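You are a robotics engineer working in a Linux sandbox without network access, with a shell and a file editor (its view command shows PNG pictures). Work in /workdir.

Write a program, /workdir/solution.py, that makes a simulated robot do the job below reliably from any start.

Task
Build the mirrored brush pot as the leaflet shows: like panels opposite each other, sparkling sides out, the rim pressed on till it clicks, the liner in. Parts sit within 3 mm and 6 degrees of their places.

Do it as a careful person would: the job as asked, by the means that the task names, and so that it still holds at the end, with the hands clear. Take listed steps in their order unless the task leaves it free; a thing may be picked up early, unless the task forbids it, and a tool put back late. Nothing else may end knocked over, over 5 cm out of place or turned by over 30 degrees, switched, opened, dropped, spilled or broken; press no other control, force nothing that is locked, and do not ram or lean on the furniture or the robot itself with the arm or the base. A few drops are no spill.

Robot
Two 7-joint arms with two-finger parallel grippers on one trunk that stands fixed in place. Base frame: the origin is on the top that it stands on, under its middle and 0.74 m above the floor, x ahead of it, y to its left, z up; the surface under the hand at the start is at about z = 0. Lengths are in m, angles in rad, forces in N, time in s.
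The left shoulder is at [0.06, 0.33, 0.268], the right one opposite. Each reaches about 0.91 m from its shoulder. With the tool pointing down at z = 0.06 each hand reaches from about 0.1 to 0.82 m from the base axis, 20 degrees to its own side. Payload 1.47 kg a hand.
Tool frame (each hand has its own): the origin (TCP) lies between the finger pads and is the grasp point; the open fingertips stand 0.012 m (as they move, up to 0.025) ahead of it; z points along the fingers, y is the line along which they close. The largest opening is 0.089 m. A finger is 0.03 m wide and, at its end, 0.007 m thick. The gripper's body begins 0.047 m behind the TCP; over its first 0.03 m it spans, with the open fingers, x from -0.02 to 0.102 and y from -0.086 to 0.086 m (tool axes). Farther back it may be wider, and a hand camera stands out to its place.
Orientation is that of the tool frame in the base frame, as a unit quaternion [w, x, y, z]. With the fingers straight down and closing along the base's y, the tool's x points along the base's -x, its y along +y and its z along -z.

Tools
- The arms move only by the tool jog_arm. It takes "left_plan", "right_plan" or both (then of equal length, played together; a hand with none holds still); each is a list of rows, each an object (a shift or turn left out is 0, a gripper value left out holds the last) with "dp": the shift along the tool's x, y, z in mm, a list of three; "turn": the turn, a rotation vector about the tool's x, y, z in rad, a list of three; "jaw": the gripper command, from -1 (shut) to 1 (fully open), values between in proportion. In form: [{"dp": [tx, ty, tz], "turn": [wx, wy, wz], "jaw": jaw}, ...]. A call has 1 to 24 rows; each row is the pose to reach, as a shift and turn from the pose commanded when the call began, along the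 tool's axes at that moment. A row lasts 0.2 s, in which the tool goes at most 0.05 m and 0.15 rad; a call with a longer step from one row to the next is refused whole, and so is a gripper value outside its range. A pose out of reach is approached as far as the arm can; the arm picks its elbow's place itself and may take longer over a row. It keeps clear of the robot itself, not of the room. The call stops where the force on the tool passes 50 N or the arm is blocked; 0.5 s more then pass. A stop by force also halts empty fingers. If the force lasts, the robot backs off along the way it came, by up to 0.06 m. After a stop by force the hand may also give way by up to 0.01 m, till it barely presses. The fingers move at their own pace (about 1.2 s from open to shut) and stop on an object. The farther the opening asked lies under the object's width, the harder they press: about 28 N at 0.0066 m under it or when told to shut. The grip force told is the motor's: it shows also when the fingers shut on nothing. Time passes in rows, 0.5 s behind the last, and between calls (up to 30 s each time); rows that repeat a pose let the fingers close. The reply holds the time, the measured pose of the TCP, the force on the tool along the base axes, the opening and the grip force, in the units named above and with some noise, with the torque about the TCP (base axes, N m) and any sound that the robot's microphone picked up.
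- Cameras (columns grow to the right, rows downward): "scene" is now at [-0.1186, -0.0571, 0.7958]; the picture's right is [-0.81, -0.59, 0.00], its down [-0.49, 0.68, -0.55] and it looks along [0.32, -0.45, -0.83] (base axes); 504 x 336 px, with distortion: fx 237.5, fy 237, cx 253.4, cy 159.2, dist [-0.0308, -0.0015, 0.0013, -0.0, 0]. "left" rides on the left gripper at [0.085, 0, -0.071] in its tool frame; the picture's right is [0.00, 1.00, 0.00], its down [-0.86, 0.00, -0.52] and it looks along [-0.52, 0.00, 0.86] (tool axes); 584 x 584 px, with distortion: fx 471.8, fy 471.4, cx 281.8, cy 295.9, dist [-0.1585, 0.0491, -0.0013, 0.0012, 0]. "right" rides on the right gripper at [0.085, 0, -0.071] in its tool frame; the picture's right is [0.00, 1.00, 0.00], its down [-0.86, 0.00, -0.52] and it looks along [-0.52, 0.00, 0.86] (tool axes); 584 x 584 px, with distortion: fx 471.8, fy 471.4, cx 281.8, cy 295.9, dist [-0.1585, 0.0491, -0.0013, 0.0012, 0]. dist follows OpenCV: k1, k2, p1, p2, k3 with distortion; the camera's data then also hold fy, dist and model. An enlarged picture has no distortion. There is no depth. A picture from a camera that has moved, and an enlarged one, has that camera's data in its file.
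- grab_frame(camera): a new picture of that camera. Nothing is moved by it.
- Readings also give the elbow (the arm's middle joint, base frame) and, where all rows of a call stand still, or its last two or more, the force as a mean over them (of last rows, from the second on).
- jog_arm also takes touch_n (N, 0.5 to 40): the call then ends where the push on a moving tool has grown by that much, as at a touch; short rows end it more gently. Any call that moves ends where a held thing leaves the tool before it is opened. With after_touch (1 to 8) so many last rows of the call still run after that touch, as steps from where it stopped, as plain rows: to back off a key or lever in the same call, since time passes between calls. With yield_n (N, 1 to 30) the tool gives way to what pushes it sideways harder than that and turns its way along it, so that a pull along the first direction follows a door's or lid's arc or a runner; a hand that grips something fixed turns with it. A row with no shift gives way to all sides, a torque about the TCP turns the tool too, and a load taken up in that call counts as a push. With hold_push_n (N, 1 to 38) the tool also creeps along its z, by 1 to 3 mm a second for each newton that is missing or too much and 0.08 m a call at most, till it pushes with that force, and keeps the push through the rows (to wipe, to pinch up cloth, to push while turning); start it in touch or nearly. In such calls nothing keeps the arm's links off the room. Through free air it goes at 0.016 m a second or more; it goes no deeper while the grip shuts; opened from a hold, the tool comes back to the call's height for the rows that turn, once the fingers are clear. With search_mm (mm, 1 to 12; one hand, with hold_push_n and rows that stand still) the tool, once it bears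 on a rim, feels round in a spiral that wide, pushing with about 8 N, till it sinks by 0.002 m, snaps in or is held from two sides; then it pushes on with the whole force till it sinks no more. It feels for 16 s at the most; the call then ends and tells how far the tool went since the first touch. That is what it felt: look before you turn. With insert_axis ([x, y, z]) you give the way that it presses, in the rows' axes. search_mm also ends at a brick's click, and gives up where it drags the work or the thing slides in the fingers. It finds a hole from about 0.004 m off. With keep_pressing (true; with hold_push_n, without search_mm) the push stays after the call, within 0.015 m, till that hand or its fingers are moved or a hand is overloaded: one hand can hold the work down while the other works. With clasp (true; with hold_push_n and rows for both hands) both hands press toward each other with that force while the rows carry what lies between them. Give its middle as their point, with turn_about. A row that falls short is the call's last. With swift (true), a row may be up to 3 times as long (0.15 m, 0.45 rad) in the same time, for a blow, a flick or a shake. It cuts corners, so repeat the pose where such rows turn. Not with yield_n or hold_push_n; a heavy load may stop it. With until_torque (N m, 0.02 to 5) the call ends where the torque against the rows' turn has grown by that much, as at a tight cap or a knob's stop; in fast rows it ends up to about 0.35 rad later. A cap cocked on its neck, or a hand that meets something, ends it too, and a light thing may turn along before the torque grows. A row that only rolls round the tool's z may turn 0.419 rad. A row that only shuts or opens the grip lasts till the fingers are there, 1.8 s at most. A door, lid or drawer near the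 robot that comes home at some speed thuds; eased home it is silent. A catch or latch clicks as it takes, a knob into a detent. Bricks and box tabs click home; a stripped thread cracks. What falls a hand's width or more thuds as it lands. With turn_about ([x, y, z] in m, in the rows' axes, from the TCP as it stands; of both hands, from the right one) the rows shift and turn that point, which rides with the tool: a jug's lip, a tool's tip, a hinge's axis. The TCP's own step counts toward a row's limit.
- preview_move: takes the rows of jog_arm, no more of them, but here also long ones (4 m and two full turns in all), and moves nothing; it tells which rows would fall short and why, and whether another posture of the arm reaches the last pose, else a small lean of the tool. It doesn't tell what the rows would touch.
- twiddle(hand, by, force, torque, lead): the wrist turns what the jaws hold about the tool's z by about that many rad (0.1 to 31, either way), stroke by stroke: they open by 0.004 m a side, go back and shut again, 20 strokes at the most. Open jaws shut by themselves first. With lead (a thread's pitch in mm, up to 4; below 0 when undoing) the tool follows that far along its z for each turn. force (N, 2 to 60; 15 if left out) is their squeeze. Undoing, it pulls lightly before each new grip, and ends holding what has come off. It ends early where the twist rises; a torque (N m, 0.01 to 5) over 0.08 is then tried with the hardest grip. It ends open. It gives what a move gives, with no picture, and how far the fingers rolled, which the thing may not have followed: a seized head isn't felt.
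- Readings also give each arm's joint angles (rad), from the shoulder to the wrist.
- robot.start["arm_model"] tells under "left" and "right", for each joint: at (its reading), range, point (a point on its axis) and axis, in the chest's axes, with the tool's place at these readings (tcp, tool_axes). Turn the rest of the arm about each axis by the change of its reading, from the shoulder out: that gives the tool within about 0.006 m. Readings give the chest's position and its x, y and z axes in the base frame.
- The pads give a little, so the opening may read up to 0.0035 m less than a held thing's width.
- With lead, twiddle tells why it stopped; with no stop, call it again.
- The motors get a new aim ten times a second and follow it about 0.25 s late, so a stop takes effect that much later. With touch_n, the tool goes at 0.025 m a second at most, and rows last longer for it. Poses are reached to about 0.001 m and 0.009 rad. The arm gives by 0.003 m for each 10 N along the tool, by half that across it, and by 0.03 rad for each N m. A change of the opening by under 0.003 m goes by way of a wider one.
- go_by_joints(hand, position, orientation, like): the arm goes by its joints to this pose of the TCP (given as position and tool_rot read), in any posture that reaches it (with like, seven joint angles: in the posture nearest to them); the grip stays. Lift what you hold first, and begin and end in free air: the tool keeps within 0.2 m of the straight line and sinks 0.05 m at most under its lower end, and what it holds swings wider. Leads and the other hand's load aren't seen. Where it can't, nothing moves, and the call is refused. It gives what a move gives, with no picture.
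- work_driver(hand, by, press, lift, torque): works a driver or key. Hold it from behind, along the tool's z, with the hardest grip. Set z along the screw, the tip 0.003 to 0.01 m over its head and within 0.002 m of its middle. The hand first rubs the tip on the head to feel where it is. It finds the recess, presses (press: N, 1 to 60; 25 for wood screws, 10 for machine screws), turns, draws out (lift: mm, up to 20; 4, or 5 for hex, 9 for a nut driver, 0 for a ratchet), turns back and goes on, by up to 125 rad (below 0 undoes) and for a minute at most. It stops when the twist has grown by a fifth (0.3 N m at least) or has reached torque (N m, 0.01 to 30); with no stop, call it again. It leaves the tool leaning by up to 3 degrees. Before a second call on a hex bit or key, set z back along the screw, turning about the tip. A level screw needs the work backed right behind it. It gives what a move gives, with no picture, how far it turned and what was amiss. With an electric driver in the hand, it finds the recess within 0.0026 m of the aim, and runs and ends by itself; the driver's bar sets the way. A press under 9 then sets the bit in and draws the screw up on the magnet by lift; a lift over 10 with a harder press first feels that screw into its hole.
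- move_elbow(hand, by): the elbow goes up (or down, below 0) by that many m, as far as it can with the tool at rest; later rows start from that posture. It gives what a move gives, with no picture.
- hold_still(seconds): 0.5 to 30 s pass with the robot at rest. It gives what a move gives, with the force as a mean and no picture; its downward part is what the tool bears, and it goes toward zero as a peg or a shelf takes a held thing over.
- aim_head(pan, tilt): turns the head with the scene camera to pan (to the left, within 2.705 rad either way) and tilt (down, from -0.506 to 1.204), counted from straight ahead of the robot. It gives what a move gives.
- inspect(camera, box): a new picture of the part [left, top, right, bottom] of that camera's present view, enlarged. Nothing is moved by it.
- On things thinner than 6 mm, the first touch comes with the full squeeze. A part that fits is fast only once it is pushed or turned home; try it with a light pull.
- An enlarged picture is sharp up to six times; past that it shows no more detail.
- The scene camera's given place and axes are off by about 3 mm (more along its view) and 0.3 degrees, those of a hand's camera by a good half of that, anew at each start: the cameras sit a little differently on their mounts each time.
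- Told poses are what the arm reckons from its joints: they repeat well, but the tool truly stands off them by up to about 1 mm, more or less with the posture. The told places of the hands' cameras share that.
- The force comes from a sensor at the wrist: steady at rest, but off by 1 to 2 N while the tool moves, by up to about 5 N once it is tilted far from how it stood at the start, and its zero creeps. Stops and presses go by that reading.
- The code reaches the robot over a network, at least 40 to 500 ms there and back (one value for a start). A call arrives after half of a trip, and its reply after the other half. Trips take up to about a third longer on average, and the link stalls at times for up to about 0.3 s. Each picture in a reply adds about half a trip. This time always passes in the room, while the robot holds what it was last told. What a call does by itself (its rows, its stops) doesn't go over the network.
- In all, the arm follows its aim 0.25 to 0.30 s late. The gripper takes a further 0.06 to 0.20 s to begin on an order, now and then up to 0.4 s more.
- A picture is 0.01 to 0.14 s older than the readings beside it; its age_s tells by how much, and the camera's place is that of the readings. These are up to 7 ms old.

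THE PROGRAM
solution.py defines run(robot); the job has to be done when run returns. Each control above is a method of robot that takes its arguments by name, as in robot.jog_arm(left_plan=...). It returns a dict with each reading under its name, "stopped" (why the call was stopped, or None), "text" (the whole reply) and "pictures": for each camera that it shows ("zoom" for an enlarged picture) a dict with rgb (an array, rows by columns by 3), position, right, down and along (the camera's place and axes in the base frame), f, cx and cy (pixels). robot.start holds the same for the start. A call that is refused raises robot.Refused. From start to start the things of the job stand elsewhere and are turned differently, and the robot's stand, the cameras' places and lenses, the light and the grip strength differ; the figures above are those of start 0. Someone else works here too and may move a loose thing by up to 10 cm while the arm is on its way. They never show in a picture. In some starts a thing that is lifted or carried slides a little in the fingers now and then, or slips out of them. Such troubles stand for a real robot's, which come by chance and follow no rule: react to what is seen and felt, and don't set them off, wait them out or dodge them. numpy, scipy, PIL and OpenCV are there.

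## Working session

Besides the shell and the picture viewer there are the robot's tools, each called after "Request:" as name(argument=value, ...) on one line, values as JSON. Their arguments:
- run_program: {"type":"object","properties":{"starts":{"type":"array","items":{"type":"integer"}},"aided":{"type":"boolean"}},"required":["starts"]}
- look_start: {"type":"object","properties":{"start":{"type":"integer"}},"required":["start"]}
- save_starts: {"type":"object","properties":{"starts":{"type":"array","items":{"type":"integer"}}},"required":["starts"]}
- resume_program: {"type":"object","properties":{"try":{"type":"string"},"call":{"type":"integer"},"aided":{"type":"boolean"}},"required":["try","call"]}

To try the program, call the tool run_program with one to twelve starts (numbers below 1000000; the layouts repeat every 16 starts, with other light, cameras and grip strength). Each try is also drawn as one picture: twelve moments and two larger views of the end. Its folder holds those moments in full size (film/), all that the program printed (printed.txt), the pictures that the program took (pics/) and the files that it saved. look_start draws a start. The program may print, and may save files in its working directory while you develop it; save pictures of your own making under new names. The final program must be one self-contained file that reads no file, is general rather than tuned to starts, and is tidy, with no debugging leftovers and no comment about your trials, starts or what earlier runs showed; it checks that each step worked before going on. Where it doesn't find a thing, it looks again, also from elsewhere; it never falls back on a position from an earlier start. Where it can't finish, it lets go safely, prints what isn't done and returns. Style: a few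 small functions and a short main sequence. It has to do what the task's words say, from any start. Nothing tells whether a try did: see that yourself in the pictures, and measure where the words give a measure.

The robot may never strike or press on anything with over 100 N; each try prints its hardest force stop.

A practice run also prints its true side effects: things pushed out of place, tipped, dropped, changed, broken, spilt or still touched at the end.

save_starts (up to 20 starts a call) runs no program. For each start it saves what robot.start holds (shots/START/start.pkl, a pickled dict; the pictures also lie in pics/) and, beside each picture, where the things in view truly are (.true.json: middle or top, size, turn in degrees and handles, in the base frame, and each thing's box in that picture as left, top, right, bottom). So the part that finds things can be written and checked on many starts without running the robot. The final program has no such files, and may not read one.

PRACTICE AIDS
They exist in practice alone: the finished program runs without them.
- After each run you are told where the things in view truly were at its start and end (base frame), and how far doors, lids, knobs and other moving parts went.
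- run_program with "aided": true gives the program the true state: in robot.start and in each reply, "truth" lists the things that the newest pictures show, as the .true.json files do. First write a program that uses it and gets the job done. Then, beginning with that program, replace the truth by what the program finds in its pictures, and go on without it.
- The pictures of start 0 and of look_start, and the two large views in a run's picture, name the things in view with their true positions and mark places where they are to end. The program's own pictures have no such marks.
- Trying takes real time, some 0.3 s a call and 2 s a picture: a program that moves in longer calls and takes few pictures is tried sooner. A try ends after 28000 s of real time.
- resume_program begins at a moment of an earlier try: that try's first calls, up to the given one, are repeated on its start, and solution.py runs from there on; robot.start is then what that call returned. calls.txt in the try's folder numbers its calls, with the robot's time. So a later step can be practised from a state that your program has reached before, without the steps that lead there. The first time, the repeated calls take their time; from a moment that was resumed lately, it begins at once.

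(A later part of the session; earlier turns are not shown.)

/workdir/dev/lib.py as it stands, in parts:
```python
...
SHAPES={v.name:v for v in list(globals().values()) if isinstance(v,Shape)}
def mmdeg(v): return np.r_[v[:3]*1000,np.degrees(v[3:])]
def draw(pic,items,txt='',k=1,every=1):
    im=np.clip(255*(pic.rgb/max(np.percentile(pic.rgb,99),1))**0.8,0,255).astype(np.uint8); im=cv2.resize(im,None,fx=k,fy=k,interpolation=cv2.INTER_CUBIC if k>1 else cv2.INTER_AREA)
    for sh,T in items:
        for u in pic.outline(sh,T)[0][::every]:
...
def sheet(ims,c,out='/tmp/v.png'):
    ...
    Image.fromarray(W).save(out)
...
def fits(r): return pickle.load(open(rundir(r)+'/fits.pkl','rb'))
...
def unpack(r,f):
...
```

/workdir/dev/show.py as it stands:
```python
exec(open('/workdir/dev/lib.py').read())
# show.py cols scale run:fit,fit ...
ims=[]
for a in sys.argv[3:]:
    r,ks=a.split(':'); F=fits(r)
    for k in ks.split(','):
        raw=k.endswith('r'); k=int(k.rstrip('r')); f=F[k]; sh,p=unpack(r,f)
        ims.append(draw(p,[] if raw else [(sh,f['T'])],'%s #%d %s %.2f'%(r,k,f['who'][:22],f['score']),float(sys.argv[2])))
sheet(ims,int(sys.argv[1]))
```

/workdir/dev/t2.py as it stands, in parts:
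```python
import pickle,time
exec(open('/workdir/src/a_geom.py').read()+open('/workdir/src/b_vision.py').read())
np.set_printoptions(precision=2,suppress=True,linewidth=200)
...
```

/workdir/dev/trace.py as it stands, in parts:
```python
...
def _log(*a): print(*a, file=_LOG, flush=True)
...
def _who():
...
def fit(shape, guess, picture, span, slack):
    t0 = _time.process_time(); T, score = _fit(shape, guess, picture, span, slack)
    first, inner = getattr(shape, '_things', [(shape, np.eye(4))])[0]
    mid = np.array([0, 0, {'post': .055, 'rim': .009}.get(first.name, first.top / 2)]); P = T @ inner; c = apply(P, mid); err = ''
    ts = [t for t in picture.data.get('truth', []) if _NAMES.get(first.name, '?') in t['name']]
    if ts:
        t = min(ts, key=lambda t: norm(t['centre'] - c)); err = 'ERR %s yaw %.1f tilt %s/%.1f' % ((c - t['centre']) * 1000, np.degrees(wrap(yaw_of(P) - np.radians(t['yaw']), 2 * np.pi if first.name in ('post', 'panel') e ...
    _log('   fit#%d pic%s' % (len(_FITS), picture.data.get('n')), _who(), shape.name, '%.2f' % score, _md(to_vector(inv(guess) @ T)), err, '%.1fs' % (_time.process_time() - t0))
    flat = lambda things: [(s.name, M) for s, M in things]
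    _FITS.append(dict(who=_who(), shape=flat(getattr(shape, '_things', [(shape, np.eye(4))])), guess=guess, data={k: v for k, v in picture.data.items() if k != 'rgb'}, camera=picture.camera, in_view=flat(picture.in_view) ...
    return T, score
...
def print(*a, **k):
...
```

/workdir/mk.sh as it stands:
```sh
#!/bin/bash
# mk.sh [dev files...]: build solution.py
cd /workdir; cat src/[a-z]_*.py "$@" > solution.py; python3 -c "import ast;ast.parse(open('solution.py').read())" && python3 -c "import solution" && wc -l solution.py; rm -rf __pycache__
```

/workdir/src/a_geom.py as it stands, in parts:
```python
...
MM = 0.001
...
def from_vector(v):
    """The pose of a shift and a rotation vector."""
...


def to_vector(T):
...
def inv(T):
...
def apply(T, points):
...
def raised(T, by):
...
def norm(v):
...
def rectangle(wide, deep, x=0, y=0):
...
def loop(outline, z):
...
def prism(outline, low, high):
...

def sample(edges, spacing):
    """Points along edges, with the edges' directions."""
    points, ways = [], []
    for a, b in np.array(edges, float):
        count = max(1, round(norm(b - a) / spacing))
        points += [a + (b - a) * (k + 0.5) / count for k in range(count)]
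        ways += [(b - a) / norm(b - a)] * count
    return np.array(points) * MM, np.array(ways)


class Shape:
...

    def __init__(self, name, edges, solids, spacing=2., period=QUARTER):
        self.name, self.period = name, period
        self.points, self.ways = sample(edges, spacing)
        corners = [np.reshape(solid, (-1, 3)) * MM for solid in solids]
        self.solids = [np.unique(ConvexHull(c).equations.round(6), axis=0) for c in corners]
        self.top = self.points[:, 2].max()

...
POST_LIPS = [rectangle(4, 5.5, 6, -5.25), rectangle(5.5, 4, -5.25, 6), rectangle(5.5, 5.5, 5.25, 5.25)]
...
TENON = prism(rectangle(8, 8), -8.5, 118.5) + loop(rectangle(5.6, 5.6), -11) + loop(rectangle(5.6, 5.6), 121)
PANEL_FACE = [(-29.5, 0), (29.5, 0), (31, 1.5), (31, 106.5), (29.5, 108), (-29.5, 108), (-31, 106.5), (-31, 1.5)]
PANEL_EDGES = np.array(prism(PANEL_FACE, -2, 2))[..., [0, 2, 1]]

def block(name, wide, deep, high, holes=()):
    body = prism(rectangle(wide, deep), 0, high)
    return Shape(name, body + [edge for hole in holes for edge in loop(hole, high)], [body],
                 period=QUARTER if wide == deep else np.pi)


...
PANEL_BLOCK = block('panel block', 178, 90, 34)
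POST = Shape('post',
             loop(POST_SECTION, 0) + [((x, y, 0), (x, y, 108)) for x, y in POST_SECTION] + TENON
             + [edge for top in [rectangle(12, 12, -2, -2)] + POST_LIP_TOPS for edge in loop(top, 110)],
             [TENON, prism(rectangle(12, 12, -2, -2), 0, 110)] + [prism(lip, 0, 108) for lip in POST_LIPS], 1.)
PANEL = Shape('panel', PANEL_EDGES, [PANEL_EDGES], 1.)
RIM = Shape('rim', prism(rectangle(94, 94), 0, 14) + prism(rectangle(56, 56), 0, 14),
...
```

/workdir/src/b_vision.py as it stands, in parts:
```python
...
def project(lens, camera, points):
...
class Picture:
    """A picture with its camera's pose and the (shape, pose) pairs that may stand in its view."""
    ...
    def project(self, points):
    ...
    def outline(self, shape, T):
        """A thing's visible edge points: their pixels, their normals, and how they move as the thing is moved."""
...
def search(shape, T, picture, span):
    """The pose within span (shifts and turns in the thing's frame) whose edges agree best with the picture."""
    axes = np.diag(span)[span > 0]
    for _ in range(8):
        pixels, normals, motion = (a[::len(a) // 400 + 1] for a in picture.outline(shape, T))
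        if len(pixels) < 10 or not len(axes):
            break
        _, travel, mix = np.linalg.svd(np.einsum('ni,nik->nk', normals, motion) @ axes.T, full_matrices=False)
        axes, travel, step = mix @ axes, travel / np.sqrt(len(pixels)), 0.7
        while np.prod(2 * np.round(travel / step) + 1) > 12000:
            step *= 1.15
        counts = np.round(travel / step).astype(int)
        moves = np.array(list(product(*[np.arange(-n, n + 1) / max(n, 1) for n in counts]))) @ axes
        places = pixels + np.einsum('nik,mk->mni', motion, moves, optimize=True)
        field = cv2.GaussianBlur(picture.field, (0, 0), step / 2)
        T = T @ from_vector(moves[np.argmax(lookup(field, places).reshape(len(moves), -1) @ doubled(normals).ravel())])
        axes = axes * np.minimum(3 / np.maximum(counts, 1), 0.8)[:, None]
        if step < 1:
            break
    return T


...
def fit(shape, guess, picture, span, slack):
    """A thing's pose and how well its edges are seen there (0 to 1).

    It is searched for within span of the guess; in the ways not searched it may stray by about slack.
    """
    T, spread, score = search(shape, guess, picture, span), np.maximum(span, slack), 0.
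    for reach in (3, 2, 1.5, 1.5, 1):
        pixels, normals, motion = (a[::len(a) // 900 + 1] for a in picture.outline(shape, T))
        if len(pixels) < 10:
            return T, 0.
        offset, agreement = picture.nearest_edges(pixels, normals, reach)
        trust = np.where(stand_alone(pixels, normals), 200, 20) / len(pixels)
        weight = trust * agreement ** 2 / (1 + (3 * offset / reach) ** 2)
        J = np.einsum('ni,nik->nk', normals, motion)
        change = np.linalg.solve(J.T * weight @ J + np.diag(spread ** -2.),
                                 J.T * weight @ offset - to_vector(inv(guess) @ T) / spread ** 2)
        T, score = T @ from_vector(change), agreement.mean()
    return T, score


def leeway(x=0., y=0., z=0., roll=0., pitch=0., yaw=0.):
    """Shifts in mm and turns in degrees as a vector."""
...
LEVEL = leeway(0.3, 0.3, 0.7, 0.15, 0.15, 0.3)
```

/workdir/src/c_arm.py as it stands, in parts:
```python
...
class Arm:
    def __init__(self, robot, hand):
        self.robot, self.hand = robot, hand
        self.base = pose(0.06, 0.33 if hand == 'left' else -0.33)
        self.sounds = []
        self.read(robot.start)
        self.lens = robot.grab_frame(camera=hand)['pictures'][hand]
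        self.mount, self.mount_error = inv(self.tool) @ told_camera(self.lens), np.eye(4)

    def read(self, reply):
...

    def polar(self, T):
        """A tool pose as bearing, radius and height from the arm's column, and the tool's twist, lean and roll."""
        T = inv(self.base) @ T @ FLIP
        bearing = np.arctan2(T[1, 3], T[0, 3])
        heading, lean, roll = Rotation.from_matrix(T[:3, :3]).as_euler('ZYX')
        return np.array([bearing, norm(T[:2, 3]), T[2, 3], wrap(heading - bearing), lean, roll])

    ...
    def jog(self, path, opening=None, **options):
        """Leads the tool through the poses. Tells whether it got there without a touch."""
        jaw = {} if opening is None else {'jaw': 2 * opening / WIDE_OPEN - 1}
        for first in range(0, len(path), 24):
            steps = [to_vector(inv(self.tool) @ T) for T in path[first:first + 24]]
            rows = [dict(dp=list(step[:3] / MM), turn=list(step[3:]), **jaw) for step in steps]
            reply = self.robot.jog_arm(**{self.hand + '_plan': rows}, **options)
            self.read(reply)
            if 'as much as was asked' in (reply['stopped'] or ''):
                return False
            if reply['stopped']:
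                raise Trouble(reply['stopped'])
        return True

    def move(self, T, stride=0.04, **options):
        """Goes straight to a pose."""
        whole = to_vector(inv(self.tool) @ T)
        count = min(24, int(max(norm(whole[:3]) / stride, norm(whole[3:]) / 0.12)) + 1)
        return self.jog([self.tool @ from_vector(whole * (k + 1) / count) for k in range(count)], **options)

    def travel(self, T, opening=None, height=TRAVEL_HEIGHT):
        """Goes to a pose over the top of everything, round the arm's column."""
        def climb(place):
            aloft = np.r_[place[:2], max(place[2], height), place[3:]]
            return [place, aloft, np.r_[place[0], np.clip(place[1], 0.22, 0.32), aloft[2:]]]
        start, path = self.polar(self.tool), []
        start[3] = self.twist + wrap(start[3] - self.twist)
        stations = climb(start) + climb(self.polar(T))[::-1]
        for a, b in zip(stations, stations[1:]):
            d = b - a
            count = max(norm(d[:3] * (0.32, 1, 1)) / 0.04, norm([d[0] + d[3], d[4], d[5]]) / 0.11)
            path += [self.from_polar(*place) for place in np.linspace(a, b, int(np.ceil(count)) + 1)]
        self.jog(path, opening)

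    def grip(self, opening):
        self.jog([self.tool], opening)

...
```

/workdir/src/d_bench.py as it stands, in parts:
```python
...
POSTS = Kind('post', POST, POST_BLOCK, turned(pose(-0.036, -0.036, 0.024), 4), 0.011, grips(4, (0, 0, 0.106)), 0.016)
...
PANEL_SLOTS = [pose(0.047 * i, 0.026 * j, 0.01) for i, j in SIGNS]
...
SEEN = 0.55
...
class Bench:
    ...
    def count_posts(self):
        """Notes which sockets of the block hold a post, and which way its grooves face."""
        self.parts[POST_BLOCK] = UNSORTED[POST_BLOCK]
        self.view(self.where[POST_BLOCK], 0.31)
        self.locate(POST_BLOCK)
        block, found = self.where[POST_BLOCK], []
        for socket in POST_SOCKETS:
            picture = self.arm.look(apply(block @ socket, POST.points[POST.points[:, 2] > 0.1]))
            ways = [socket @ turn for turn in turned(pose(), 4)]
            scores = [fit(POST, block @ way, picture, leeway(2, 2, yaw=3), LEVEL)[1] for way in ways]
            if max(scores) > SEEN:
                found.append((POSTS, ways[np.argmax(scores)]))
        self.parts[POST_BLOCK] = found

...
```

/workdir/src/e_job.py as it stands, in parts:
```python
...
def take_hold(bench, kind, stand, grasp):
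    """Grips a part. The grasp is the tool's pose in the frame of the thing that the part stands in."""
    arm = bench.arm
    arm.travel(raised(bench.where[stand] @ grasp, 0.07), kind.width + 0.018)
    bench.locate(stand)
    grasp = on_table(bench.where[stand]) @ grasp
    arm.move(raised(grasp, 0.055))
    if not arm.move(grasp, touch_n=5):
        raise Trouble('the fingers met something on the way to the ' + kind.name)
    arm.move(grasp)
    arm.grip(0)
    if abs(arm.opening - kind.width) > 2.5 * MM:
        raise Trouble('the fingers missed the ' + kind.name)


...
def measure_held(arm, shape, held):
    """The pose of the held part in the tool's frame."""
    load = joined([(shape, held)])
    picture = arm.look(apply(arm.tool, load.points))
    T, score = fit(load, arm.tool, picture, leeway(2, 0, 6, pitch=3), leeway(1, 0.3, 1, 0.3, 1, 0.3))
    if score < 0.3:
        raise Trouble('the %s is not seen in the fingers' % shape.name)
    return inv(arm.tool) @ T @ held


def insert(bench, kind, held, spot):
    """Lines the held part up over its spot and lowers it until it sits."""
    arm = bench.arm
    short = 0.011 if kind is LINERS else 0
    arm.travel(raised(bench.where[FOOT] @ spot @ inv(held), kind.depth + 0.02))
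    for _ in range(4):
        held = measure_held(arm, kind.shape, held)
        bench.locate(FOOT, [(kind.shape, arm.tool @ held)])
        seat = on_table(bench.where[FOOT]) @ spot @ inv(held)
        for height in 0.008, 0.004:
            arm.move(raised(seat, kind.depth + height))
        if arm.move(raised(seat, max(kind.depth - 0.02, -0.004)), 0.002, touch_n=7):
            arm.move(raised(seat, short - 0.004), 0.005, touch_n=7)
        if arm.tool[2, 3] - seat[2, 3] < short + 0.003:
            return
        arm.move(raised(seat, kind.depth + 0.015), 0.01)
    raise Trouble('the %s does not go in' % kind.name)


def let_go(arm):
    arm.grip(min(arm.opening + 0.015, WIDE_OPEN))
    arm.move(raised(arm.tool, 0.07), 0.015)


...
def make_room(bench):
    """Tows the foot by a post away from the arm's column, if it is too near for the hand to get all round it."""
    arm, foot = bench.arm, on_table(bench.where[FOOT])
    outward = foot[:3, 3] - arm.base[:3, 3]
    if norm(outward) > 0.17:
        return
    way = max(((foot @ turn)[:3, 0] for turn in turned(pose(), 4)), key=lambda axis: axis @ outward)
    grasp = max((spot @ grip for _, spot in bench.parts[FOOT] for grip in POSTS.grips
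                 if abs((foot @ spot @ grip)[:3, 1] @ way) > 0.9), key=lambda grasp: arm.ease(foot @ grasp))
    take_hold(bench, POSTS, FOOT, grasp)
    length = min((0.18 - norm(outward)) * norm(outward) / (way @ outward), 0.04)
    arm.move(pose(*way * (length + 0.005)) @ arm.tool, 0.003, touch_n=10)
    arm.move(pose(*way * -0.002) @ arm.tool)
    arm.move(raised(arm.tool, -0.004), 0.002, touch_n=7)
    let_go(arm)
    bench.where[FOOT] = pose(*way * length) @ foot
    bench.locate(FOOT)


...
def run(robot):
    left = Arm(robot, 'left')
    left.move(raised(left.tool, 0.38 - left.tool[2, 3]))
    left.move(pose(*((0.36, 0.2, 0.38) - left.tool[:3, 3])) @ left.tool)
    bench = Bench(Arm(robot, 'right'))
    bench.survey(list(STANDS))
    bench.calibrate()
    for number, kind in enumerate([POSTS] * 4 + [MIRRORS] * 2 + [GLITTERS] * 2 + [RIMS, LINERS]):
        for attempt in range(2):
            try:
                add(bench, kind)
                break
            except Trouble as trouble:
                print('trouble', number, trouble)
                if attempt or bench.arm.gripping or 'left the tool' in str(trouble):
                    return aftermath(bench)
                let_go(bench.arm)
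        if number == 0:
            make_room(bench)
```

```bash
cd /workdir && python3 - <<'E'
s=open('src/c_arm.py').read()
s=s.replace("""        self.read(robot.start)
""","""        self.read(robot.start)
        self.aim = self.tool
""")
s=s.replace("""            steps = [to_vector(inv(self.tool) @ T) for T in path[first:first + 24]]
""","""            steps = [to_vector(inv(self.aim) @ T) for T in path[first:first + 24]]
""")
s=s.replace("""            self.read(reply)
            if 'as much""","""            self.read(reply)
            self.follow(self.aim @ from_vector(steps[-1]), reply['stopped'])
            if 'as much""")
s=s.replace("""    def polar(self""",'''    def follow(self, aim, stopped):
        """Keeps track of the commanded pose: rows count from it, and the readings scatter round it."""
        error = to_vector(inv(aim) @ self.tool)
        lost = stopped or norm(error[:3]) > 2 * MM or norm(error[3:]) > 0.015
        self.aim = self.tool if lost else aim @ from_vector(0.3 * error)

    def polar(self''')
s=s.replace("whole = to_vector(inv(self.tool) @ T)","whole = to_vector(inv(self.aim) @ T)").replace("[self.tool @ from_vector(whole","[self.aim @ from_vector(whole").replace("self.polar(self.tool), []","self.polar(self.aim), []").replace("self.jog([self.tool], opening)","self.jog([self.aim], opening)")
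open('src/c_arm.py','w').write(s)
s=open('src/e_job.py').read()
s=s.replace("    arm.move(grasp)\n","").replace("""        for height in 0.008, 0.004:
            arm.move(raised(seat, kind.depth + height))
""","""        arm.move(raised(seat, kind.depth + 0.004))
""").replace("raised(arm.tool,","raised(arm.aim,").replace(") @ arm.tool",") @ arm.aim")
open('src/e_job.py','w').write(s)
s=open('src/d_bench.py').read()
s=s.replace("""            scores = [fit(POST, block @ way, picture, leeway(2, 2, yaw=3), LEVEL)[1] for way in ways]
            if max(scores) > SEEN:
                found.append((POSTS, ways[np.argmax(scores)]))
""","""            fits = [fit(POST, block @ way, picture, leeway(2, 2, yaw=3), LEVEL) for way in ways]
            best = np.argmax([(score - 0.35) * len(picture.outline(POST, T)[0]) for T, score in fits])
            if fits[best][1] > 0.45:
                found.append((POSTS, ways[best]))
""")
open('src/d_bench.py','w').write(s)
E
./mk.sh dev/trace.py
```

```text
805 solution.py
```

Request:
run_program(starts=[13,2], aided=true)

```text
start 13: the program ran to its end; ended at 464 s after 216 calls; force stops 0; side effects: none; picture: runs/015_start13/film.png
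truly, at the start (base frame, m): stone pot foot middle [0.255, -0.458, 0.012], turned -9.0 degrees; grooved post middle [0.254, -0.273, 0.079], turned -179.0 degrees; crushed mirror panel middle [0.277, -0.602, 0.064], turned -93.0 degrees; grooved post middle [0.255, -0.331, 0.079], turned -179.0 degrees; glitter panel middle [0.269, -0.695, 0.064], turned -93.0 degrees; grooved post middle [0.312, -0.272, 0.079], turned -179.0 degrees; crushed mirror panel middle [0.329, -0.604, 0.064], turned -93.0 degrees; grooved post middle [0.313, -0.33, 0.079], turned -179.0 degrees; glitter panel middle [0.321, -0.698, 0.064], turned -93.0 degrees; teal pot liner middle [0.201, -0.739, 0.068], turned -173.0 degrees; square pot rim middle [0.084, -0.16, 0.009], turned -151.0 degrees; braced canvas middle [0.27, -0.005, 0.008], turned 0.0 degrees; short frame moulding middle [0.275, 0.117, 0.011], turned -180.0 degrees; post block middle [0.284, -0.301, 0.012], turned -89.0 degrees; short frame moulding middle [0.275, 0.195, 0.011], turned -180.0 degrees; panel block middle [0.299, -0.65, 0.017], turned -93.0 degrees
truly, at the end (base frame, m): stone pot foot middle [0.255, -0.458, 0.012], turned -9.0 degrees; grooved post middle [0.213, -0.487, 0.079], turned -7.0 degrees; crushed mirror panel middle [0.219, -0.452, 0.078], turned -100.0 degrees; grooved post middle [0.285, -0.499, 0.079], turned 81.0 degrees; glitter panel middle [0.25, -0.493, 0.078], turned -10.0 degrees; grooved post middle [0.225, -0.416, 0.079], turned -98.0 degrees; crushed mirror panel middle [0.29, -0.463, 0.078], turned 82.0 degrees; grooved post middle [0.296, -0.428, 0.079], turned 170.0 degrees; glitter panel middle [0.26, -0.422, 0.078], turned 170.0 degrees; square pot rim middle [0.143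, -0.169, 0.009], turned -149.0 degrees; short frame moulding middle [0.275, 0.195, 0.011], turned -180.0 degrees; short frame moulding middle [0.275, 0.117, 0.011], turned -180.0 degrees; picture frame leaflet middle [0.569, 0.42, 0.133], turned -90.0 degrees; braced canvas middle [0.27, -0.005, 0.008], turned 0.0 degrees; post block middle [0.284, -0.301, 0.012], turned -89.0 degrees
the glitter panel does not sit in its place
trouble 8 the fingers met something on the way to the rim
trouble 8 the rim is not where it was

start 2: the program ran to its end; ended at 323 s after 143 calls; force stops 0; side effects: pot panel2 is still touched; picture: runs/015_start2/film.png
truly, at the start (base frame, m): stone pot foot middle [0.197, -0.33, 0.012], turned -94.0 degrees; grooved post middle [0.206, -0.169, 0.079], turned 180.0 degrees; crushed mirror panel middle [0.136, -0.54, 0.064], turned -68.0 degrees; grooved post middle [0.206, -0.227, 0.079], turned 180.0 degrees; glitter panel middle [0.169, -0.628, 0.064], turned -68.0 degrees; grooved post middle [0.264, -0.169, 0.079], turned 180.0 degrees; crushed mirror panel middle [0.184, -0.521, 0.064], turned -68.0 degrees; grooved post middle [0.264, -0.227, 0.079], turned 180.0 degrees; glitter panel middle [0.217, -0.609, 0.064], turned -68.0 degrees; teal pot liner middle [0.318, -0.53, 0.068], turned 175.0 degrees; square pot rim middle [0.111, -0.136, 0.009], turned 81.0 degrees; panel block middle [0.176, -0.575, 0.017], turned -68.0 degrees; braced canvas middle [0.27, 0.095, 0.008], turned 0.0 degrees; brush pot leaflet middle [0.528, -0.343, 0.133], turned -80.0 degrees; post block middle [0.235, -0.198, 0.012], turned -90.0 degrees; short frame moulding middle [0.275, 0.217, 0.011], turned -180.0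 degrees
truly, at the end (base frame, m): stone pot foot middle [0.236, -0.329, 0.012], turned -99.0 degrees; grooved post middle [0.194, -0.358, 0.079], turned -9.0 degrees; crushed mirror panel middle [0.136, -0.54, 0.064], turned -68.0 degrees; grooved post middle [0.266, -0.37, 0.079], turned 81.0 degrees; glitter panel middle [0.169, -0.628, 0.064], turned -68.0 degrees; grooved post middle [0.277, -0.299, 0.079], turned 175.0 degrees; crushed mirror panel middle [0.286, -0.104, 0.379], turned 45.0 degrees; grooved post middle [0.206, -0.288, 0.079], turned -99.0 degrees; glitter panel middle [0.217, -0.609, 0.064], turned -68.0 degrees; teal pot liner middle [0.318, -0.53, 0.068], turned 175.0 degrees; square pot rim middle [0.111, -0.136, 0.009], turned 81.0 degrees; short frame moulding middle [0.275, 0.217, 0.011], turned -180.0 degrees; short frame moulding middle [0.275, 0.295, 0.011], turned -180.0 degrees; braced canvas middle [0.27, 0.095, 0.008], turned 0.0 degrees; post block middle [0.235, -0.198, 0.012], turned -90.0 degrees
trouble 4 the panel is not seen in the fingers
  odd crushed mirror panel [0.169, -0.63, 0.379] -70.0 26
  odd crushed mirror panel [0.361, -0.44, 0.379] -20.0 26
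  odd crushed mirror panel [0.286, -0.104, 0.379] 45.0 26
```

```bash
cd /workdir && cat > lg.sh <<'E'
#!/bin/bash
# lg.sh run pattern [tail]
cd /workdir; grep -E "$2" runs/${1/_/_start}/log.txt | sed -E 's/ pic[0-9]+//; s/ [0-9.]+s$//; s/row [0-9]+ \(right hand\): //; s/the force on the tool changed.{0,14}/TOUCH /; s/  */ /g; s/\[ /[/g; s/ \]/]/g; s/-0\. /0 /g; s/\. / /g; s/\.\]/]/g' | cut -c1-230 | tail -${3:-200}
E
chmod +x lg.sh; ./lg.sh 015_13 'measure_held|locate<insert|force on|check_seated<add|TRUTH'; ./lg.sh 015_13 . 22; echo; ./lg.sh 015_2 'make_room|reach|measure_held|force on'
```

```text
 fit#26 measure_held<insert post 0.76 [-0.1 -0.1 -1 -0.2 0.2 0.1] ERR [-0.2 0.1 0.2] yaw -0.2 tilt 0/0.2
 fit#27 locate<insert foot 0.75 [-0.2 0 2.1 0 -0.1 0] ERR [-0.7 0.2 0.9] yaw -0.0 tilt 0/0.1
55 t122 move<insert [284.7 -499.6 129.6] F [-0.2 -0.1 0.2] o16.0 g27 q7 1.04 TOUCH 
 fit#29 check_seated<add post 0.84 [-0.2 -0.3 1.1 -0.1 0.1 -0.1] ERR [0 0 0.6] yaw -0.1 tilt 0/0.0
 fit#31 measure_held<insert post 0.63 [0.4 0.1 -1 0.2 -0.4 0] ERR [0.2 -0.4 0.7] yaw 0.9 tilt 0/0.4
 fit#32 locate<insert foot 0.63 [-0.5 0 1.1 0 0 -0] ERR [-0.3 0 0.7] yaw -0.1 tilt 0/0.2
70 t145 move<insert [296.5 -427.4 130.2] F [0.5 -0.4 0.3] o16.0 g28 q7 1.20 TOUCH 
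 fit#34 check_seated<add post 0.77 [0.3 -0.4 1.5 -0.2 0.2 0.1] ERR [-0.2 0 1.1] yaw 0.8 tilt 0/0.3
 fit#36 measure_held<insert post 0.67 [1.2 0.2 -1.2 -0.1 -0.9 -0] ERR [0.9 0.8 2.3] yaw 0.1 tilt 0/0.8
 fit#37 locate<insert foot 0.76 [0.5 -0.1 1.2 0 0.1 0.3] ERR [-0.3 0.6 0.9] yaw -0.1 tilt 0/0.2
86 t174 move<insert [213.5 -489 130.7] F [-0.6 0.5 0.9] o16.0 g28 q7 -1.44 TOUCH 
 fit#39 check_seated<add post 0.79 [0 0.6 1.6 0.1 -0.1 0.5] ERR [0.8 0.3 1.9] yaw 0.3 tilt 0/0.1
 fit#41 measure_held<insert post 0.78 [1.3 0.3 -1 -0.1 -0.6 0] ERR [0.6 -0.7 1.2] yaw 0.0 tilt 0/0.8
 fit#42 locate<insert foot 0.67 [-0.3 -0.6 0.6 0 0 0.3] ERR [0.5 0.2 0.8] yaw 0.2 tilt 0/0.1
103 t204 move<insert [224.9 -416.5 130.3] F [0 0.3 0.8] o16.0 g28 q7 -0.07 TOUCH 
 fit#44 check_seated<add post 0.84 [-0.3 0.7 0.2 0.2 0 -0.1] ERR [1 -0.7 1.3] yaw 0.0 tilt 0/0.1
 fit#48 measure_held<insert panel 0.72 [1.3 -0.6 -0.7 -0.1 -1.2 -0] ERR [0.5 -0.6 0.8] yaw 0.4 tilt 0/1.1
 fit#49 locate<insert foot 0.79 [-0.3 0.7 0 0 0 -0] ERR [-0.3 -0.1 1] yaw 0.1 tilt 0/0.1
127 t265 move<insert [290.3 -462.1 124.4] F [-0.2 0.1 0.5] o4.0 g26 q7 1.24 TOUCH 
 fit#51 check_seated<add panel 0.86 [0.1 0.2 1.2 -0.1 0.1 0.6] ERR [0 0.3 2.1] yaw 0.8 tilt 0/0.1
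 fit#53 measure_held<insert panel 0.66 [2.1 0 -1.4 0.1 -0.5 -0.1] ERR [0.5 1 1.1] yaw 0.5 tilt 0/0.4
 fit#54 locate<insert foot 0.72 [0.9 -0.1 0.2 0 0.1 0.1] ERR [-0.1 0.6 1.2] yaw 0.2 tilt 0/0.0
144 t301 move<insert [219.1 -454 124.1] F [-0.1 0.5 1.2] o4.0 g25 q7 -1.48 TOUCH 
 fit#56 check_seated<add panel 0.61 [0 0 2.9 0 0 0.2] ERR [0.2 1 3.6] yaw 0.3 tilt 0/0.0
 fit#58 measure_held<insert panel 0.42 [-0.1 0 -4.1 0.5 -1.5 0.1] ERR [-0.3 0.4 3.5] yaw 0.2 tilt 0/2.0
 fit#59 locate<insert foot 0.67 [-0.2 0.2 0.7 -0.1 0 -0] ERR [-0.4 0.3 1.4] yaw 0.1 tilt 0/0.0
162 t342 move<insert [248.6 -493.6 124.3] F [0.3 0 1] o4.0 g26 q7 2.41 TOUCH 
 fit#60 measure_held<insert panel 0.46 [1.4 0 -1.4 -0.2 0.4 -0.3] ERR [-2 -0.1 5.4] yaw 0.4 tilt 2/0.6
 fit#61 locate<insert foot 0.64 [0.4 -0.2 -1.2 0 0 -0] ERR [-0.2 0.7 0.1] yaw 0.1 tilt 0/0.0
168 t355 move<insert [250.8 -493.1 124.6] F [-0.2 -0.1 0.7] o4.0 g25 q7 2.42 TOUCH 
 fit#62 measure_held<insert panel 0.58 [-0.6 -0.1 4.1 -0.3 0.4 -0.4] ERR [-1.4 -0.2 1.8] yaw 0.3 tilt 1/0.7
 fit#63 locate<insert foot 0.66 [-0.1 0.1 0.2 0 0 -0] ERR [-0.3 0.6 0.4] yaw 0.1 tilt 0/0.0
174 t369 move<insert [249.7 -492.8 124] F [-0.5 0.3 0.6] o4.0 g26 q7 2.42 TOUCH 
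 fit#65 check_seated<add panel 0.57 [-0.3 0.2 3.6 -0.1 -0.1 -0.4] ERR [-1.4 0.2 5] yaw 0.6 tilt 0/0.1
 fit#67 measure_held<insert panel 0.66 [1.6 0.2 3 0.1 -0.3 -0.1] ERR [1.3 -0.4 -3.1] yaw 0.4 tilt 0/0.4
 fit#68 locate<insert foot 0.60 [-0.1 -0.6 -0.4 0.1 0 -0.4] ERR [0.2 0.2 1] yaw -0.4 tilt 0/0.1
 fit#70 check_seated<add panel 0.69 [-0.4 0 2 0 -0.1 -0.1] ERR [1.9 -0.1 2.5] yaw 0.5 tilt 0/0.3
203 t435 move<take_hold [66.7 -127.3 37.3] F [0.1 -0.9 3.5] o37.3 g0 q7 -1.36 TOUCH 
 ## TRUTH moved square pot rim [0.084, -0.16, 0.009] -151.0 -> [0.143, -0.169, 0.009] -149.0 0
194 t413 grip<let_go [259.1 -421.5 122.5] F [0.5 -0.1 -0.1] o18.7 g0 q7 -0.13 
195 t415 move<let_go [259.3 -421.9 193.5] F [0.7 -0.3 0] o18.7 g0 q7 -0.12 
 fit#69 locate<check_seated foot 0.57 [0.3 -0.2 -0.5 0 0 0] ERR [0.4 0.5 0.5] yaw -0.4 tilt 0/0.1
 fit#70 check_seated<add panel 0.69 [-0.4 0 2 0 -0.1 -0.1] ERR [1.9 -0.1 2.5] yaw 0.5 tilt 0/0.3
198 t423 travel<take_hold [256.6 -229.8 319.5] F [0.6 -0.3 0.1] o36.7 g0 q7 -1.08 
199 t428 travel<take_hold [65.8 -127.8 245.1] F [0.5 -0.3 0] o36.7 g0 q7 -2.22 
200 t429 travel<take_hold [65.1 -128 95.1] F [0.4 -0.2 0] o36.7 g0 q7 -2.22 
 fit#71 locate<take_hold rim 0.64 [1.3 -0.7 1 0 -0.1 -0.1] ERR [0.9 -0.7 -1.3] yaw 0.1 tilt 0/0.1
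202 t431 move<take_hold [66.1 -128.2 82.1] F [0.5 0 0.1] o36.7 g0 q7 -2.22 
203 t435 move<take_hold [66.7 -127.3 37.3] F [0.1 -0.9 3.5] o37.3 g0 q7 -1.36 TOUCH 
>>>> trouble 8 the fingers met something on the way to the rim
204 t436 grip<let_go [66.7 -127.4 37.2] F [0.6 -0.3 -0.1] o52.0 g0 q7 -1.36 
205 t438 move<let_go [66.9 -128 107.3] F [0.7 0.6 -0.2] o52.0 g0 q7 -1.44 
206 t443 travel<take_hold [66.2 -129 95.6] F [0.6 0 0.6] o37.3 g0 q7 -1.43 
 ## TRUTH moved square pot rim [0.084, -0.16, 0.009] -151.0 -> [0.143, -0.169, 0.009] -149.0 0
 fit#72 locate<take_hold rim 0.09 [21.8 -16.3 -8.3 0 0 4.9] ERR [-31.1 4.6 -9.7] yaw 2.9 tilt 0/0.1
>>>> trouble 8 the rim is not where it was
209 t449 travel<aftermath [250.8 -177.9 350.5] F [0.4 -0.3 0.1] o37.3 g0 q7 -0.72 
210 t454 travel<aftermath [262 -536.2 403.5] F [0.4 -0.2 0.1] o37.3 g0 q7 0.56 
211 t457 travel<aftermath [162.3 -611.9 419.2] F [0.5 -0.3 0.1] o37.3 g0 q7 0.93 
213 t460 travel<aftermath [342.2 -433.3 419.7] F [0.3 -0.3 0] o37.3 g0 q7 0.72 
215 t464 travel<aftermath [273 -118.4 419.7] F [0.4 -0.5 0] o37.3 g0 q7 0.39 

 fit#26 measure_held<insert post 0.63 [0.8 0.2 -1.1 0.1 -0.5 0] ERR [-0.2 -0.9 1.6] yaw -0.1 tilt 0/0.6
54 t135 move<insert [236.3 -295.8 130.6] F [-0.3 -0.6 0.9] o16.1 g28 q7 1.48 TOUCH 
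64 t154 move<make_room [279.1 -299.6 129.9] F [-4 0.5 2] o16.1 g28 q7 1.43 
65 t155 move<make_room [277.9 -299.1 130.1] F [-1.2 -0.3 0.2] o16.1 g28 q7 1.43 
66 t156 move<make_room [277.8 -299.1 130.1] F [-0.5 0.1 0.4] o16.1 g28 q7 1.43 TOUCH 
 fit#31 locate<make_room foot 0.72 [3.9 0.9 0.7 0 0 -5.9] ERR [-0.1 0 0.7] yaw -0.4 tilt 0/0.0
 fit#33 measure_held<insert post 0.56 [0.8 0.1 -1.1 -0.2 -0.6 -0] ERR [-0.4 -1.2 1.5] yaw -0.4 tilt 1/0.7
82 t188 move<insert [265.9 -369.2 130.2] F [-0.4 -0.5 0.4] o16.1 g28 q7 1.38 TOUCH 
 fit#38 measure_held<insert post 0.82 [0.4 0.2 -0.3 0.4 -0.4 -0] ERR [0.4 -0.7 1.7] yaw -0.3 tilt 0/0.4
98 t218 move<insert [206.2 -287.3 130.5] F [0 0.2 0.8] o16.1 g28 q7 0.28 TOUCH 
 fit#43 measure_held<insert post 0.85 [0.4 0.1 -1.2 0 -0.7 0] ERR [0.6 -0.1 1.4] yaw -0.2 tilt 0/0.9
116 t260 move<insert [194.7 -358.9 130.6] F [0.1 0.2 0] o16.1 g28 q7 0.09 TOUCH 
 fit#50 measure_held<insert panel 0.29 [0.6 0.1 3.4 -0.3 -1.9 0.1] ERR [0.6 -0.8 -3.3] yaw -0.7 tilt 0/1.7
```

```bash
cd /workdir && python3 dev/show.py 4 0.8 015_13:48,58,67 015_2:50 015_13:48r,58r,65,56
```

```text
(no output)
```

View /tmp/v.png

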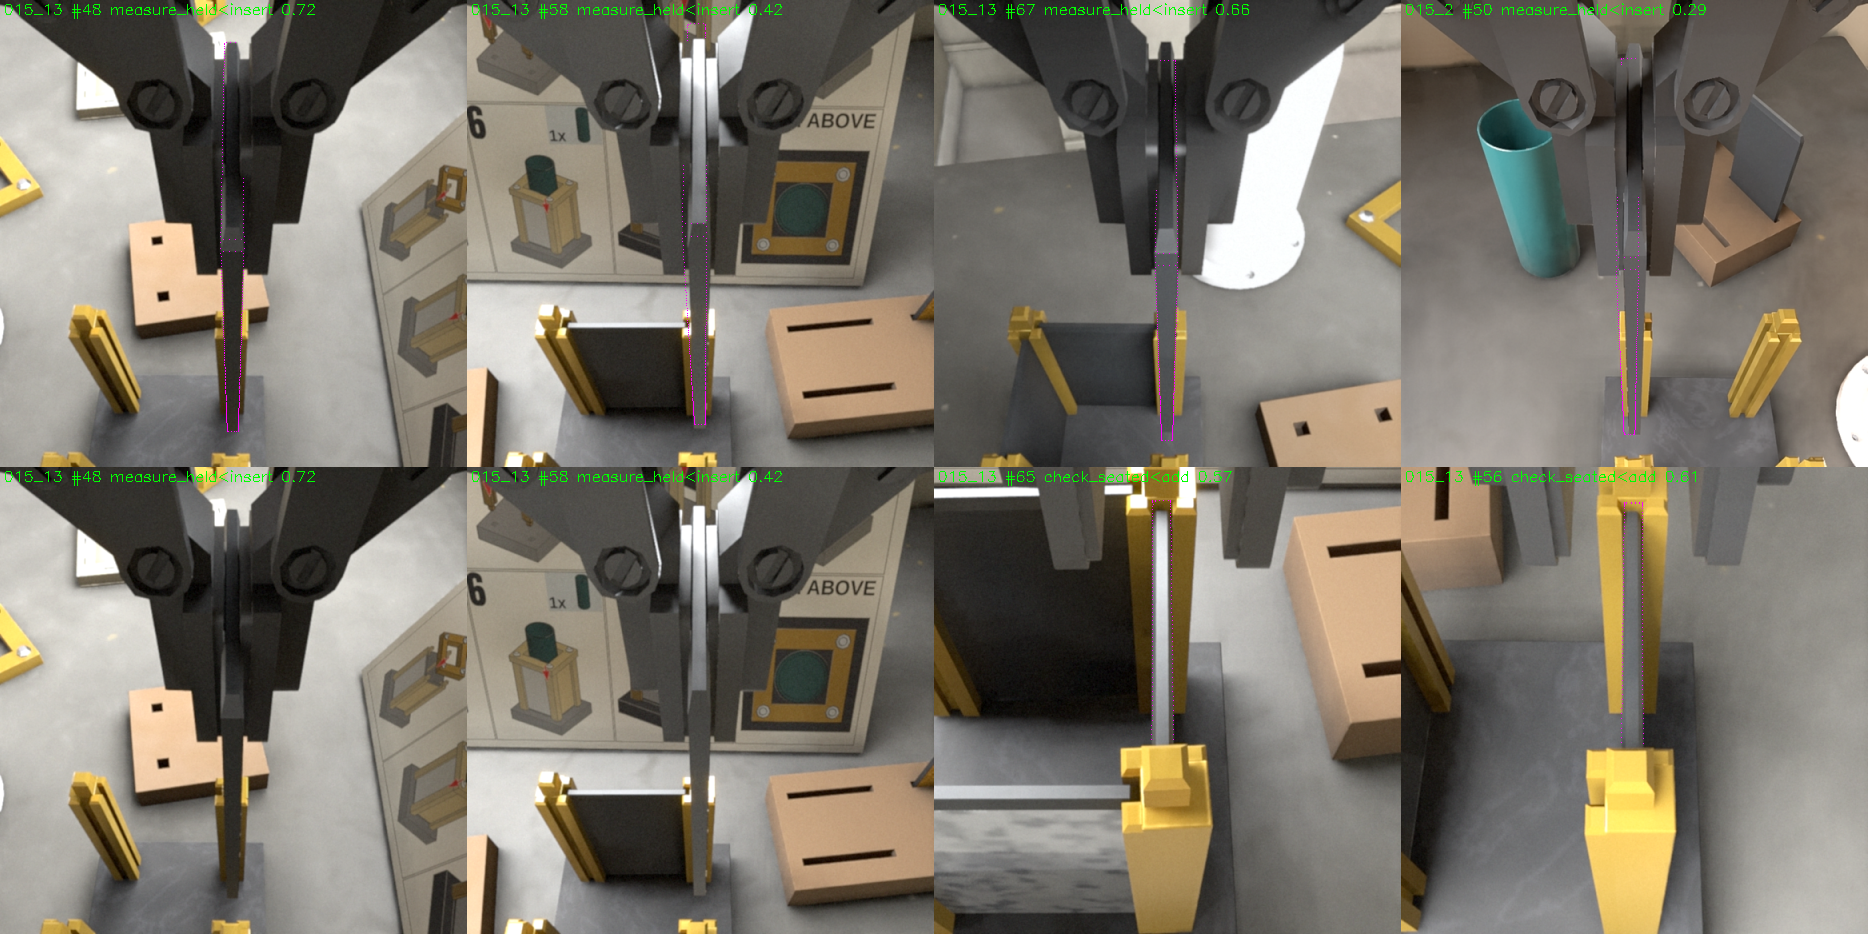

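```bash
cd /workdir && cat > dev/t7.py <<'E'
exec(open('/workdir/dev/lib.py').read())
ims=[]
for r in ('015_13','015_2'):
  for f in fits(r):
    if 'count_panels' in f['who']:
        sh,p=unpack(r,f)
        for S in PANEL_SLOTS[:1]:
            T,sc=fit(PANEL,f['T']@S,Picture(p.data,p.camera,[(PANEL_BLOCK,f['T'])]),leeway(2,1,0,roll=3),LEVEL)
            x,z=np.meshgrid(np.arange(-35,35,.1),np.arange(112,96,-.1))
            im=cv2.remap(p.rgb,p.project(apply(T,np.stack([x,0*x+(2 if apply(inv(T),p.camera[:3,3])[1]>0 else -2),z],-1)*MM)).astype(np.float32),None,cv2.INTER_CUBIC)
            im=np.clip(im*1.8,0,255).astype(np.uint8)
            im[::10,::10]=(255,0,0); im[40,:5]=(0,255,0); im[:5,40]=(0,255,0); im[:5,660]=(0,255,0); ims.append(im); print(sc,mmdeg(to_vector(inv(f['T']@S)@T)))
sheet(ims,2)
f=fits('015_13')[67]; sh,p=unpack('015_13',f); a=draw(p,[],'',3); W=np.array(Image.open('/tmp/v.png')); b=np.hstack([a[100:400,720:1020],a[750:1050,720:1020],a[1450:1750,720:1020],np.zeros((300,500,3),np.uint8)]); Image.fromarray(np.vstack([W,b])).save('/tmp/v.png'); print(p.data['f'])
E
python3 dev/t7.py
```

```text
0.5289258738212036 [-1.18  0.46  0.3  -3.25 -0.05  0.02]
0.5578080875532445 [ 0.12 -0.21 -0.14 -2.02 -0.01  0.01]
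0.5443756791664766 [-0.3   0.24  0.1  -1.55 -0.01 -0.05]
0.47506807025159853 [ 0.74  1.28 -0.51 -2.33  0.1   0.02]
594.3
```

View /tmp/v.png

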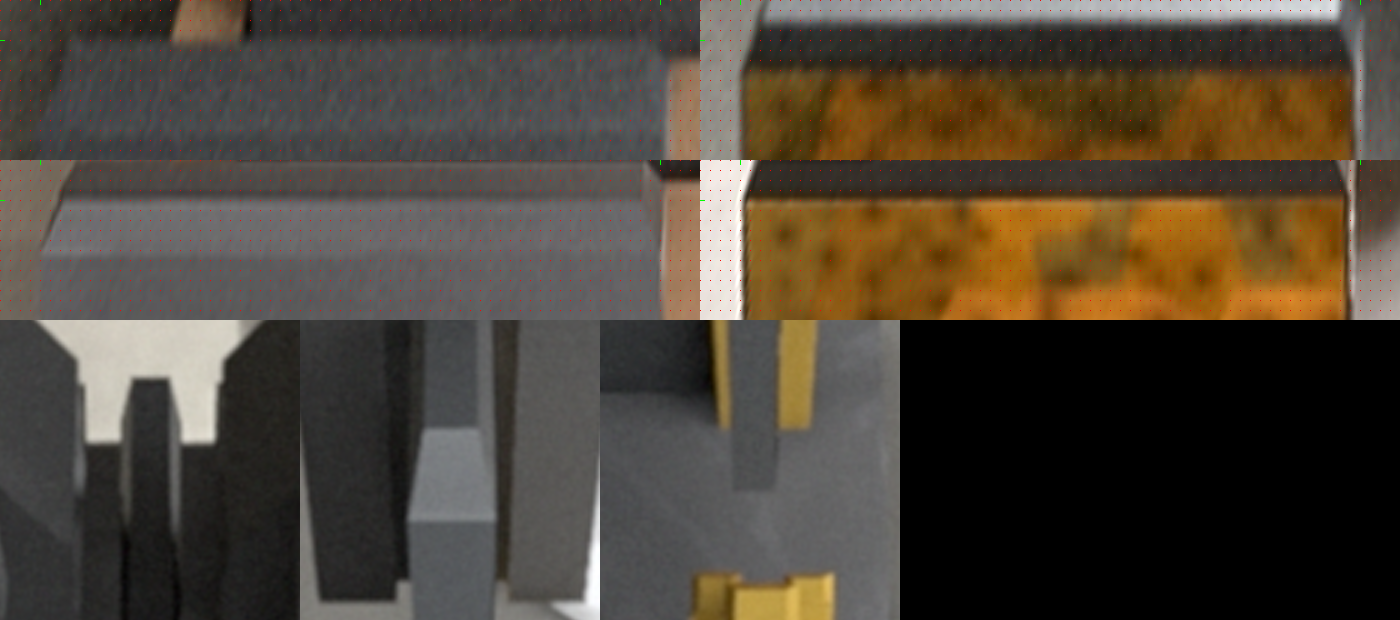

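```bash
cd /workdir && python3 - <<'E'
s=open('src/a_geom.py').read()
a=s.index("PANEL_FACE ="); b=s.index("\n\n\ndef block")
s=s[:a]+"PANEL_EDGES = prism(rectangle(62, 4), 4, 104) + loop(rectangle(58, 2.4), 0) + loop(rectangle(58, 2.4), 108)"+s[b:]
s=s.replace("count = max(1, round(norm(b - a) / spacing))","count = max(8, round(norm(b - a) / spacing))")
s=s.replace("for lip in POST_LIPS], 1.)","for lip in POST_LIPS])").replace("[PANEL_EDGES], 1.)","[PANEL_EDGES])")
s=s.replace("def sample(edges, spacing):","def sample(edges):").replace("norm(b - a) / spacing","norm(b - a) / 2").replace("solids, spacing=2., period","solids, period").replace("sample(edges, spacing)","sample(edges)")
open('src/a_geom.py','w').write(s)
s=open('src/b_vision.py').read()
s=s.replace("_, travel, mix = np.linalg.svd","share, travel, mix = np.linalg.svd").replace("travel / np.sqrt(len(pixels)), 0.7","0.6 * travel * np.abs(share).max(0), 0.7")
s=s.replace("200, 20) / len","TRUST, TRUST / 10) / len").replace("LEVEL = ","TRUST = 30\nLEVEL = ")
open('src/b_vision.py','w').write(s)
E
cat > dev/t8.py <<'E'
exec(open('/workdir/dev/lib.py').read())
ims=[]
for r in sys.argv[1:]:
  for k,f in enumerate(fits(r)):
    if f['who'].startswith('measure_held'):
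        sh,p=unpack(r,f); t0=time.time()
        slack=leeway(1, 1, 1, 0.3, 1, 0.5)
        T=search(sh,f['guess'],p,leeway(y=2,roll=.6))
        T,sc=fit(sh,T,p,leeway(2, 0, 6, pitch=3),slack)
        n,H=f['shape'][0]; c=apply(T@H,[0,0,{'post':.055,'rim':.009}.get(n,SHAPES[n].top/2)])
        t=min(f['data']['truth'],key=lambda t:norm(t['centre']-c))
        print(r,k,n,'%.2f'%sc,mmdeg(to_vector(inv(f['guess'])@T)).round(1),'err',((c-t['centre'])*1000).round(1),t['tilt'],'tip',((inv(f['guess'])@T@H-H)[:3,3]*1000).round(1),'%.1f'%(time.time()-t0))
E
python3 dev/t8.py 015_13 015_2
```

```text
015_13 26 post 0.63 [-0.  -0.2 -1.1 -0.2  0.2  0. ] err [-0.2  0.   0.3] 0 tip [ 0.4  0.2 -1.1] 0.2
015_13 31 post 0.55 [ 0.   0.4 -0.5  0.4 -0.3 -0. ] err [ 0.1 -0.1  0.2] 0 tip [-0.6 -0.3 -0.5] 0.3
015_13 36 post 0.62 [ 0.6  0.2 -1.  -0.1 -0.6  0. ] err [0.9 0.4 2.1] 0 tip [-0.6  0.3 -1. ] 0.4
015_13 41 post 0.70 [ 0.9  0.3 -0.6 -0.  -0.4  0. ] err [ 0.3 -0.6  0.8] 0 tip [ 0.1  0.4 -0.6] 0.3
015_13 48 panel 0.69 [ 0.1 -0.5 -1.  -0.1  0.1 -0.1] err [ 0.5 -0.6  1.1] 0 tip [ 0.4 -0.4 -1. ] 0.1
015_13 53 panel 0.58 [ 0.8 -0.  -1.4  0.2  0.5  0.1] err [0.3 0.5 1.1] 0 tip [ 1.6 -0.4 -1.4] 0.3
015_13 58 panel 0.80 [-1.4 -0.6 -1.  -0.   0.1 -0.2] err [-0.3  0.2  0.4] 0 tip [-1.2 -0.6 -1. ] 0.5
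015_13 60 panel 0.69 [-0.  -0.2  2.1 -0.6  2.1 -0.3] err [-1.8 -0.1  2. ] 2 tip [3.5 0.7 2.1] 0.3
015_13 62 panel 0.71 [-0.4 -0.3  3.1 -0.2  2.2  0. ] err [-2.8 -0.2  2.8] 1 tip [3.1 0.  3. ] 0.3
015_13 67 panel 0.72 [-0.   0.3 -0.8  0.2 -0.1 -0.2] err [-0.1 -0.2  0.7] 0 tip [-0.1 -0.  -0.8] 0.3
015_2 26 post 0.64 [-0.3  0.3 -0.1  0.1 -0.1 -0. ] err [-0.2 -0.1  0.6] 0 tip [-0.5  0.2 -0.1] 0.6
015_2 33 post 0.61 [-0.8  0.6  0.   0.2  0.   0. ] err [-0.5 -0.2  0.4] 1 tip [-0.8  0.3  0. ] 0.3
015_2 38 post 0.74 [ 0.2  0.2 -0.2  0.5 -0.6  0.1] err [-0.  -0.6  1.6] 0 tip [-0.9 -0.6 -0. ] 0.3
015_2 43 post 0.75 [ 0.   0.1 -1.   0.  -0.6  0. ] err [ 0.3 -0.   1.3] 0 tip [-1.   0.1 -0.8] 0.2
015_2 50 panel 0.78 [-0.2 -1.3 -0.8  0.  -0.   0.1] err [-0.9  0.1  0.9] 0 tip [-0.3 -1.3 -0.8] 0.3
```

```bash
cd /workdir && python3 - <<'E'
s=open('src/e_job.py').read()
s=s.replace("""    T, score = fit(load, arm.tool, picture, leeway(2, 0, 6, pitch=3), leeway(1, 0.3, 1, 0.3, 1, 0.3))
    if score < 0.3:
""","""    between_fingers = search(load, arm.tool, picture, leeway(y=2, roll=0.6))
    T, score = fit(load, between_fingers, picture, leeway(2, 0, 6, pitch=3), leeway(1, 1, 1, 0.3, 1, 0.5))
    if score < 0.2:
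""")
s=s.replace("""        if arm.move(raised(seat, max(kind.depth - 0.02, -0.004)), 0.002, touch_n=7):
            arm.move(raised(seat, short - 0.004), 0.005, touch_n=7)
""","""        heights = np.arange(kind.depth + 0.003, short - 0.005, -0.0015)
        arm.jog([raised(seat, height) for k, height in enumerate(heights)
                 if k < 13 or k % 30 == 0 or height < short + 0.006], touch_n=7)
""")
s=s.replace("for attempt in range(2):","for attempt in range(4):").replace("if attempt or bench","if attempt == 3 or bench").replace("short + 0.003:","short + 0.004:")
open('src/e_job.py','w').write(s)
s=open('dev/trace.py').read()
s=s.replace("""    _log('   fit#""","""        if _who().startswith('measure_held'): err += ' SLID %s' % (guess[:3, :3].T @ (t['centre'] - apply(guess @ inner, mid)) * 1000)
    _log('   fit#""")
open('dev/trace.py','w').write(s)
E
./mk.sh dev/trace.py
```

```text
808 solution.py
```

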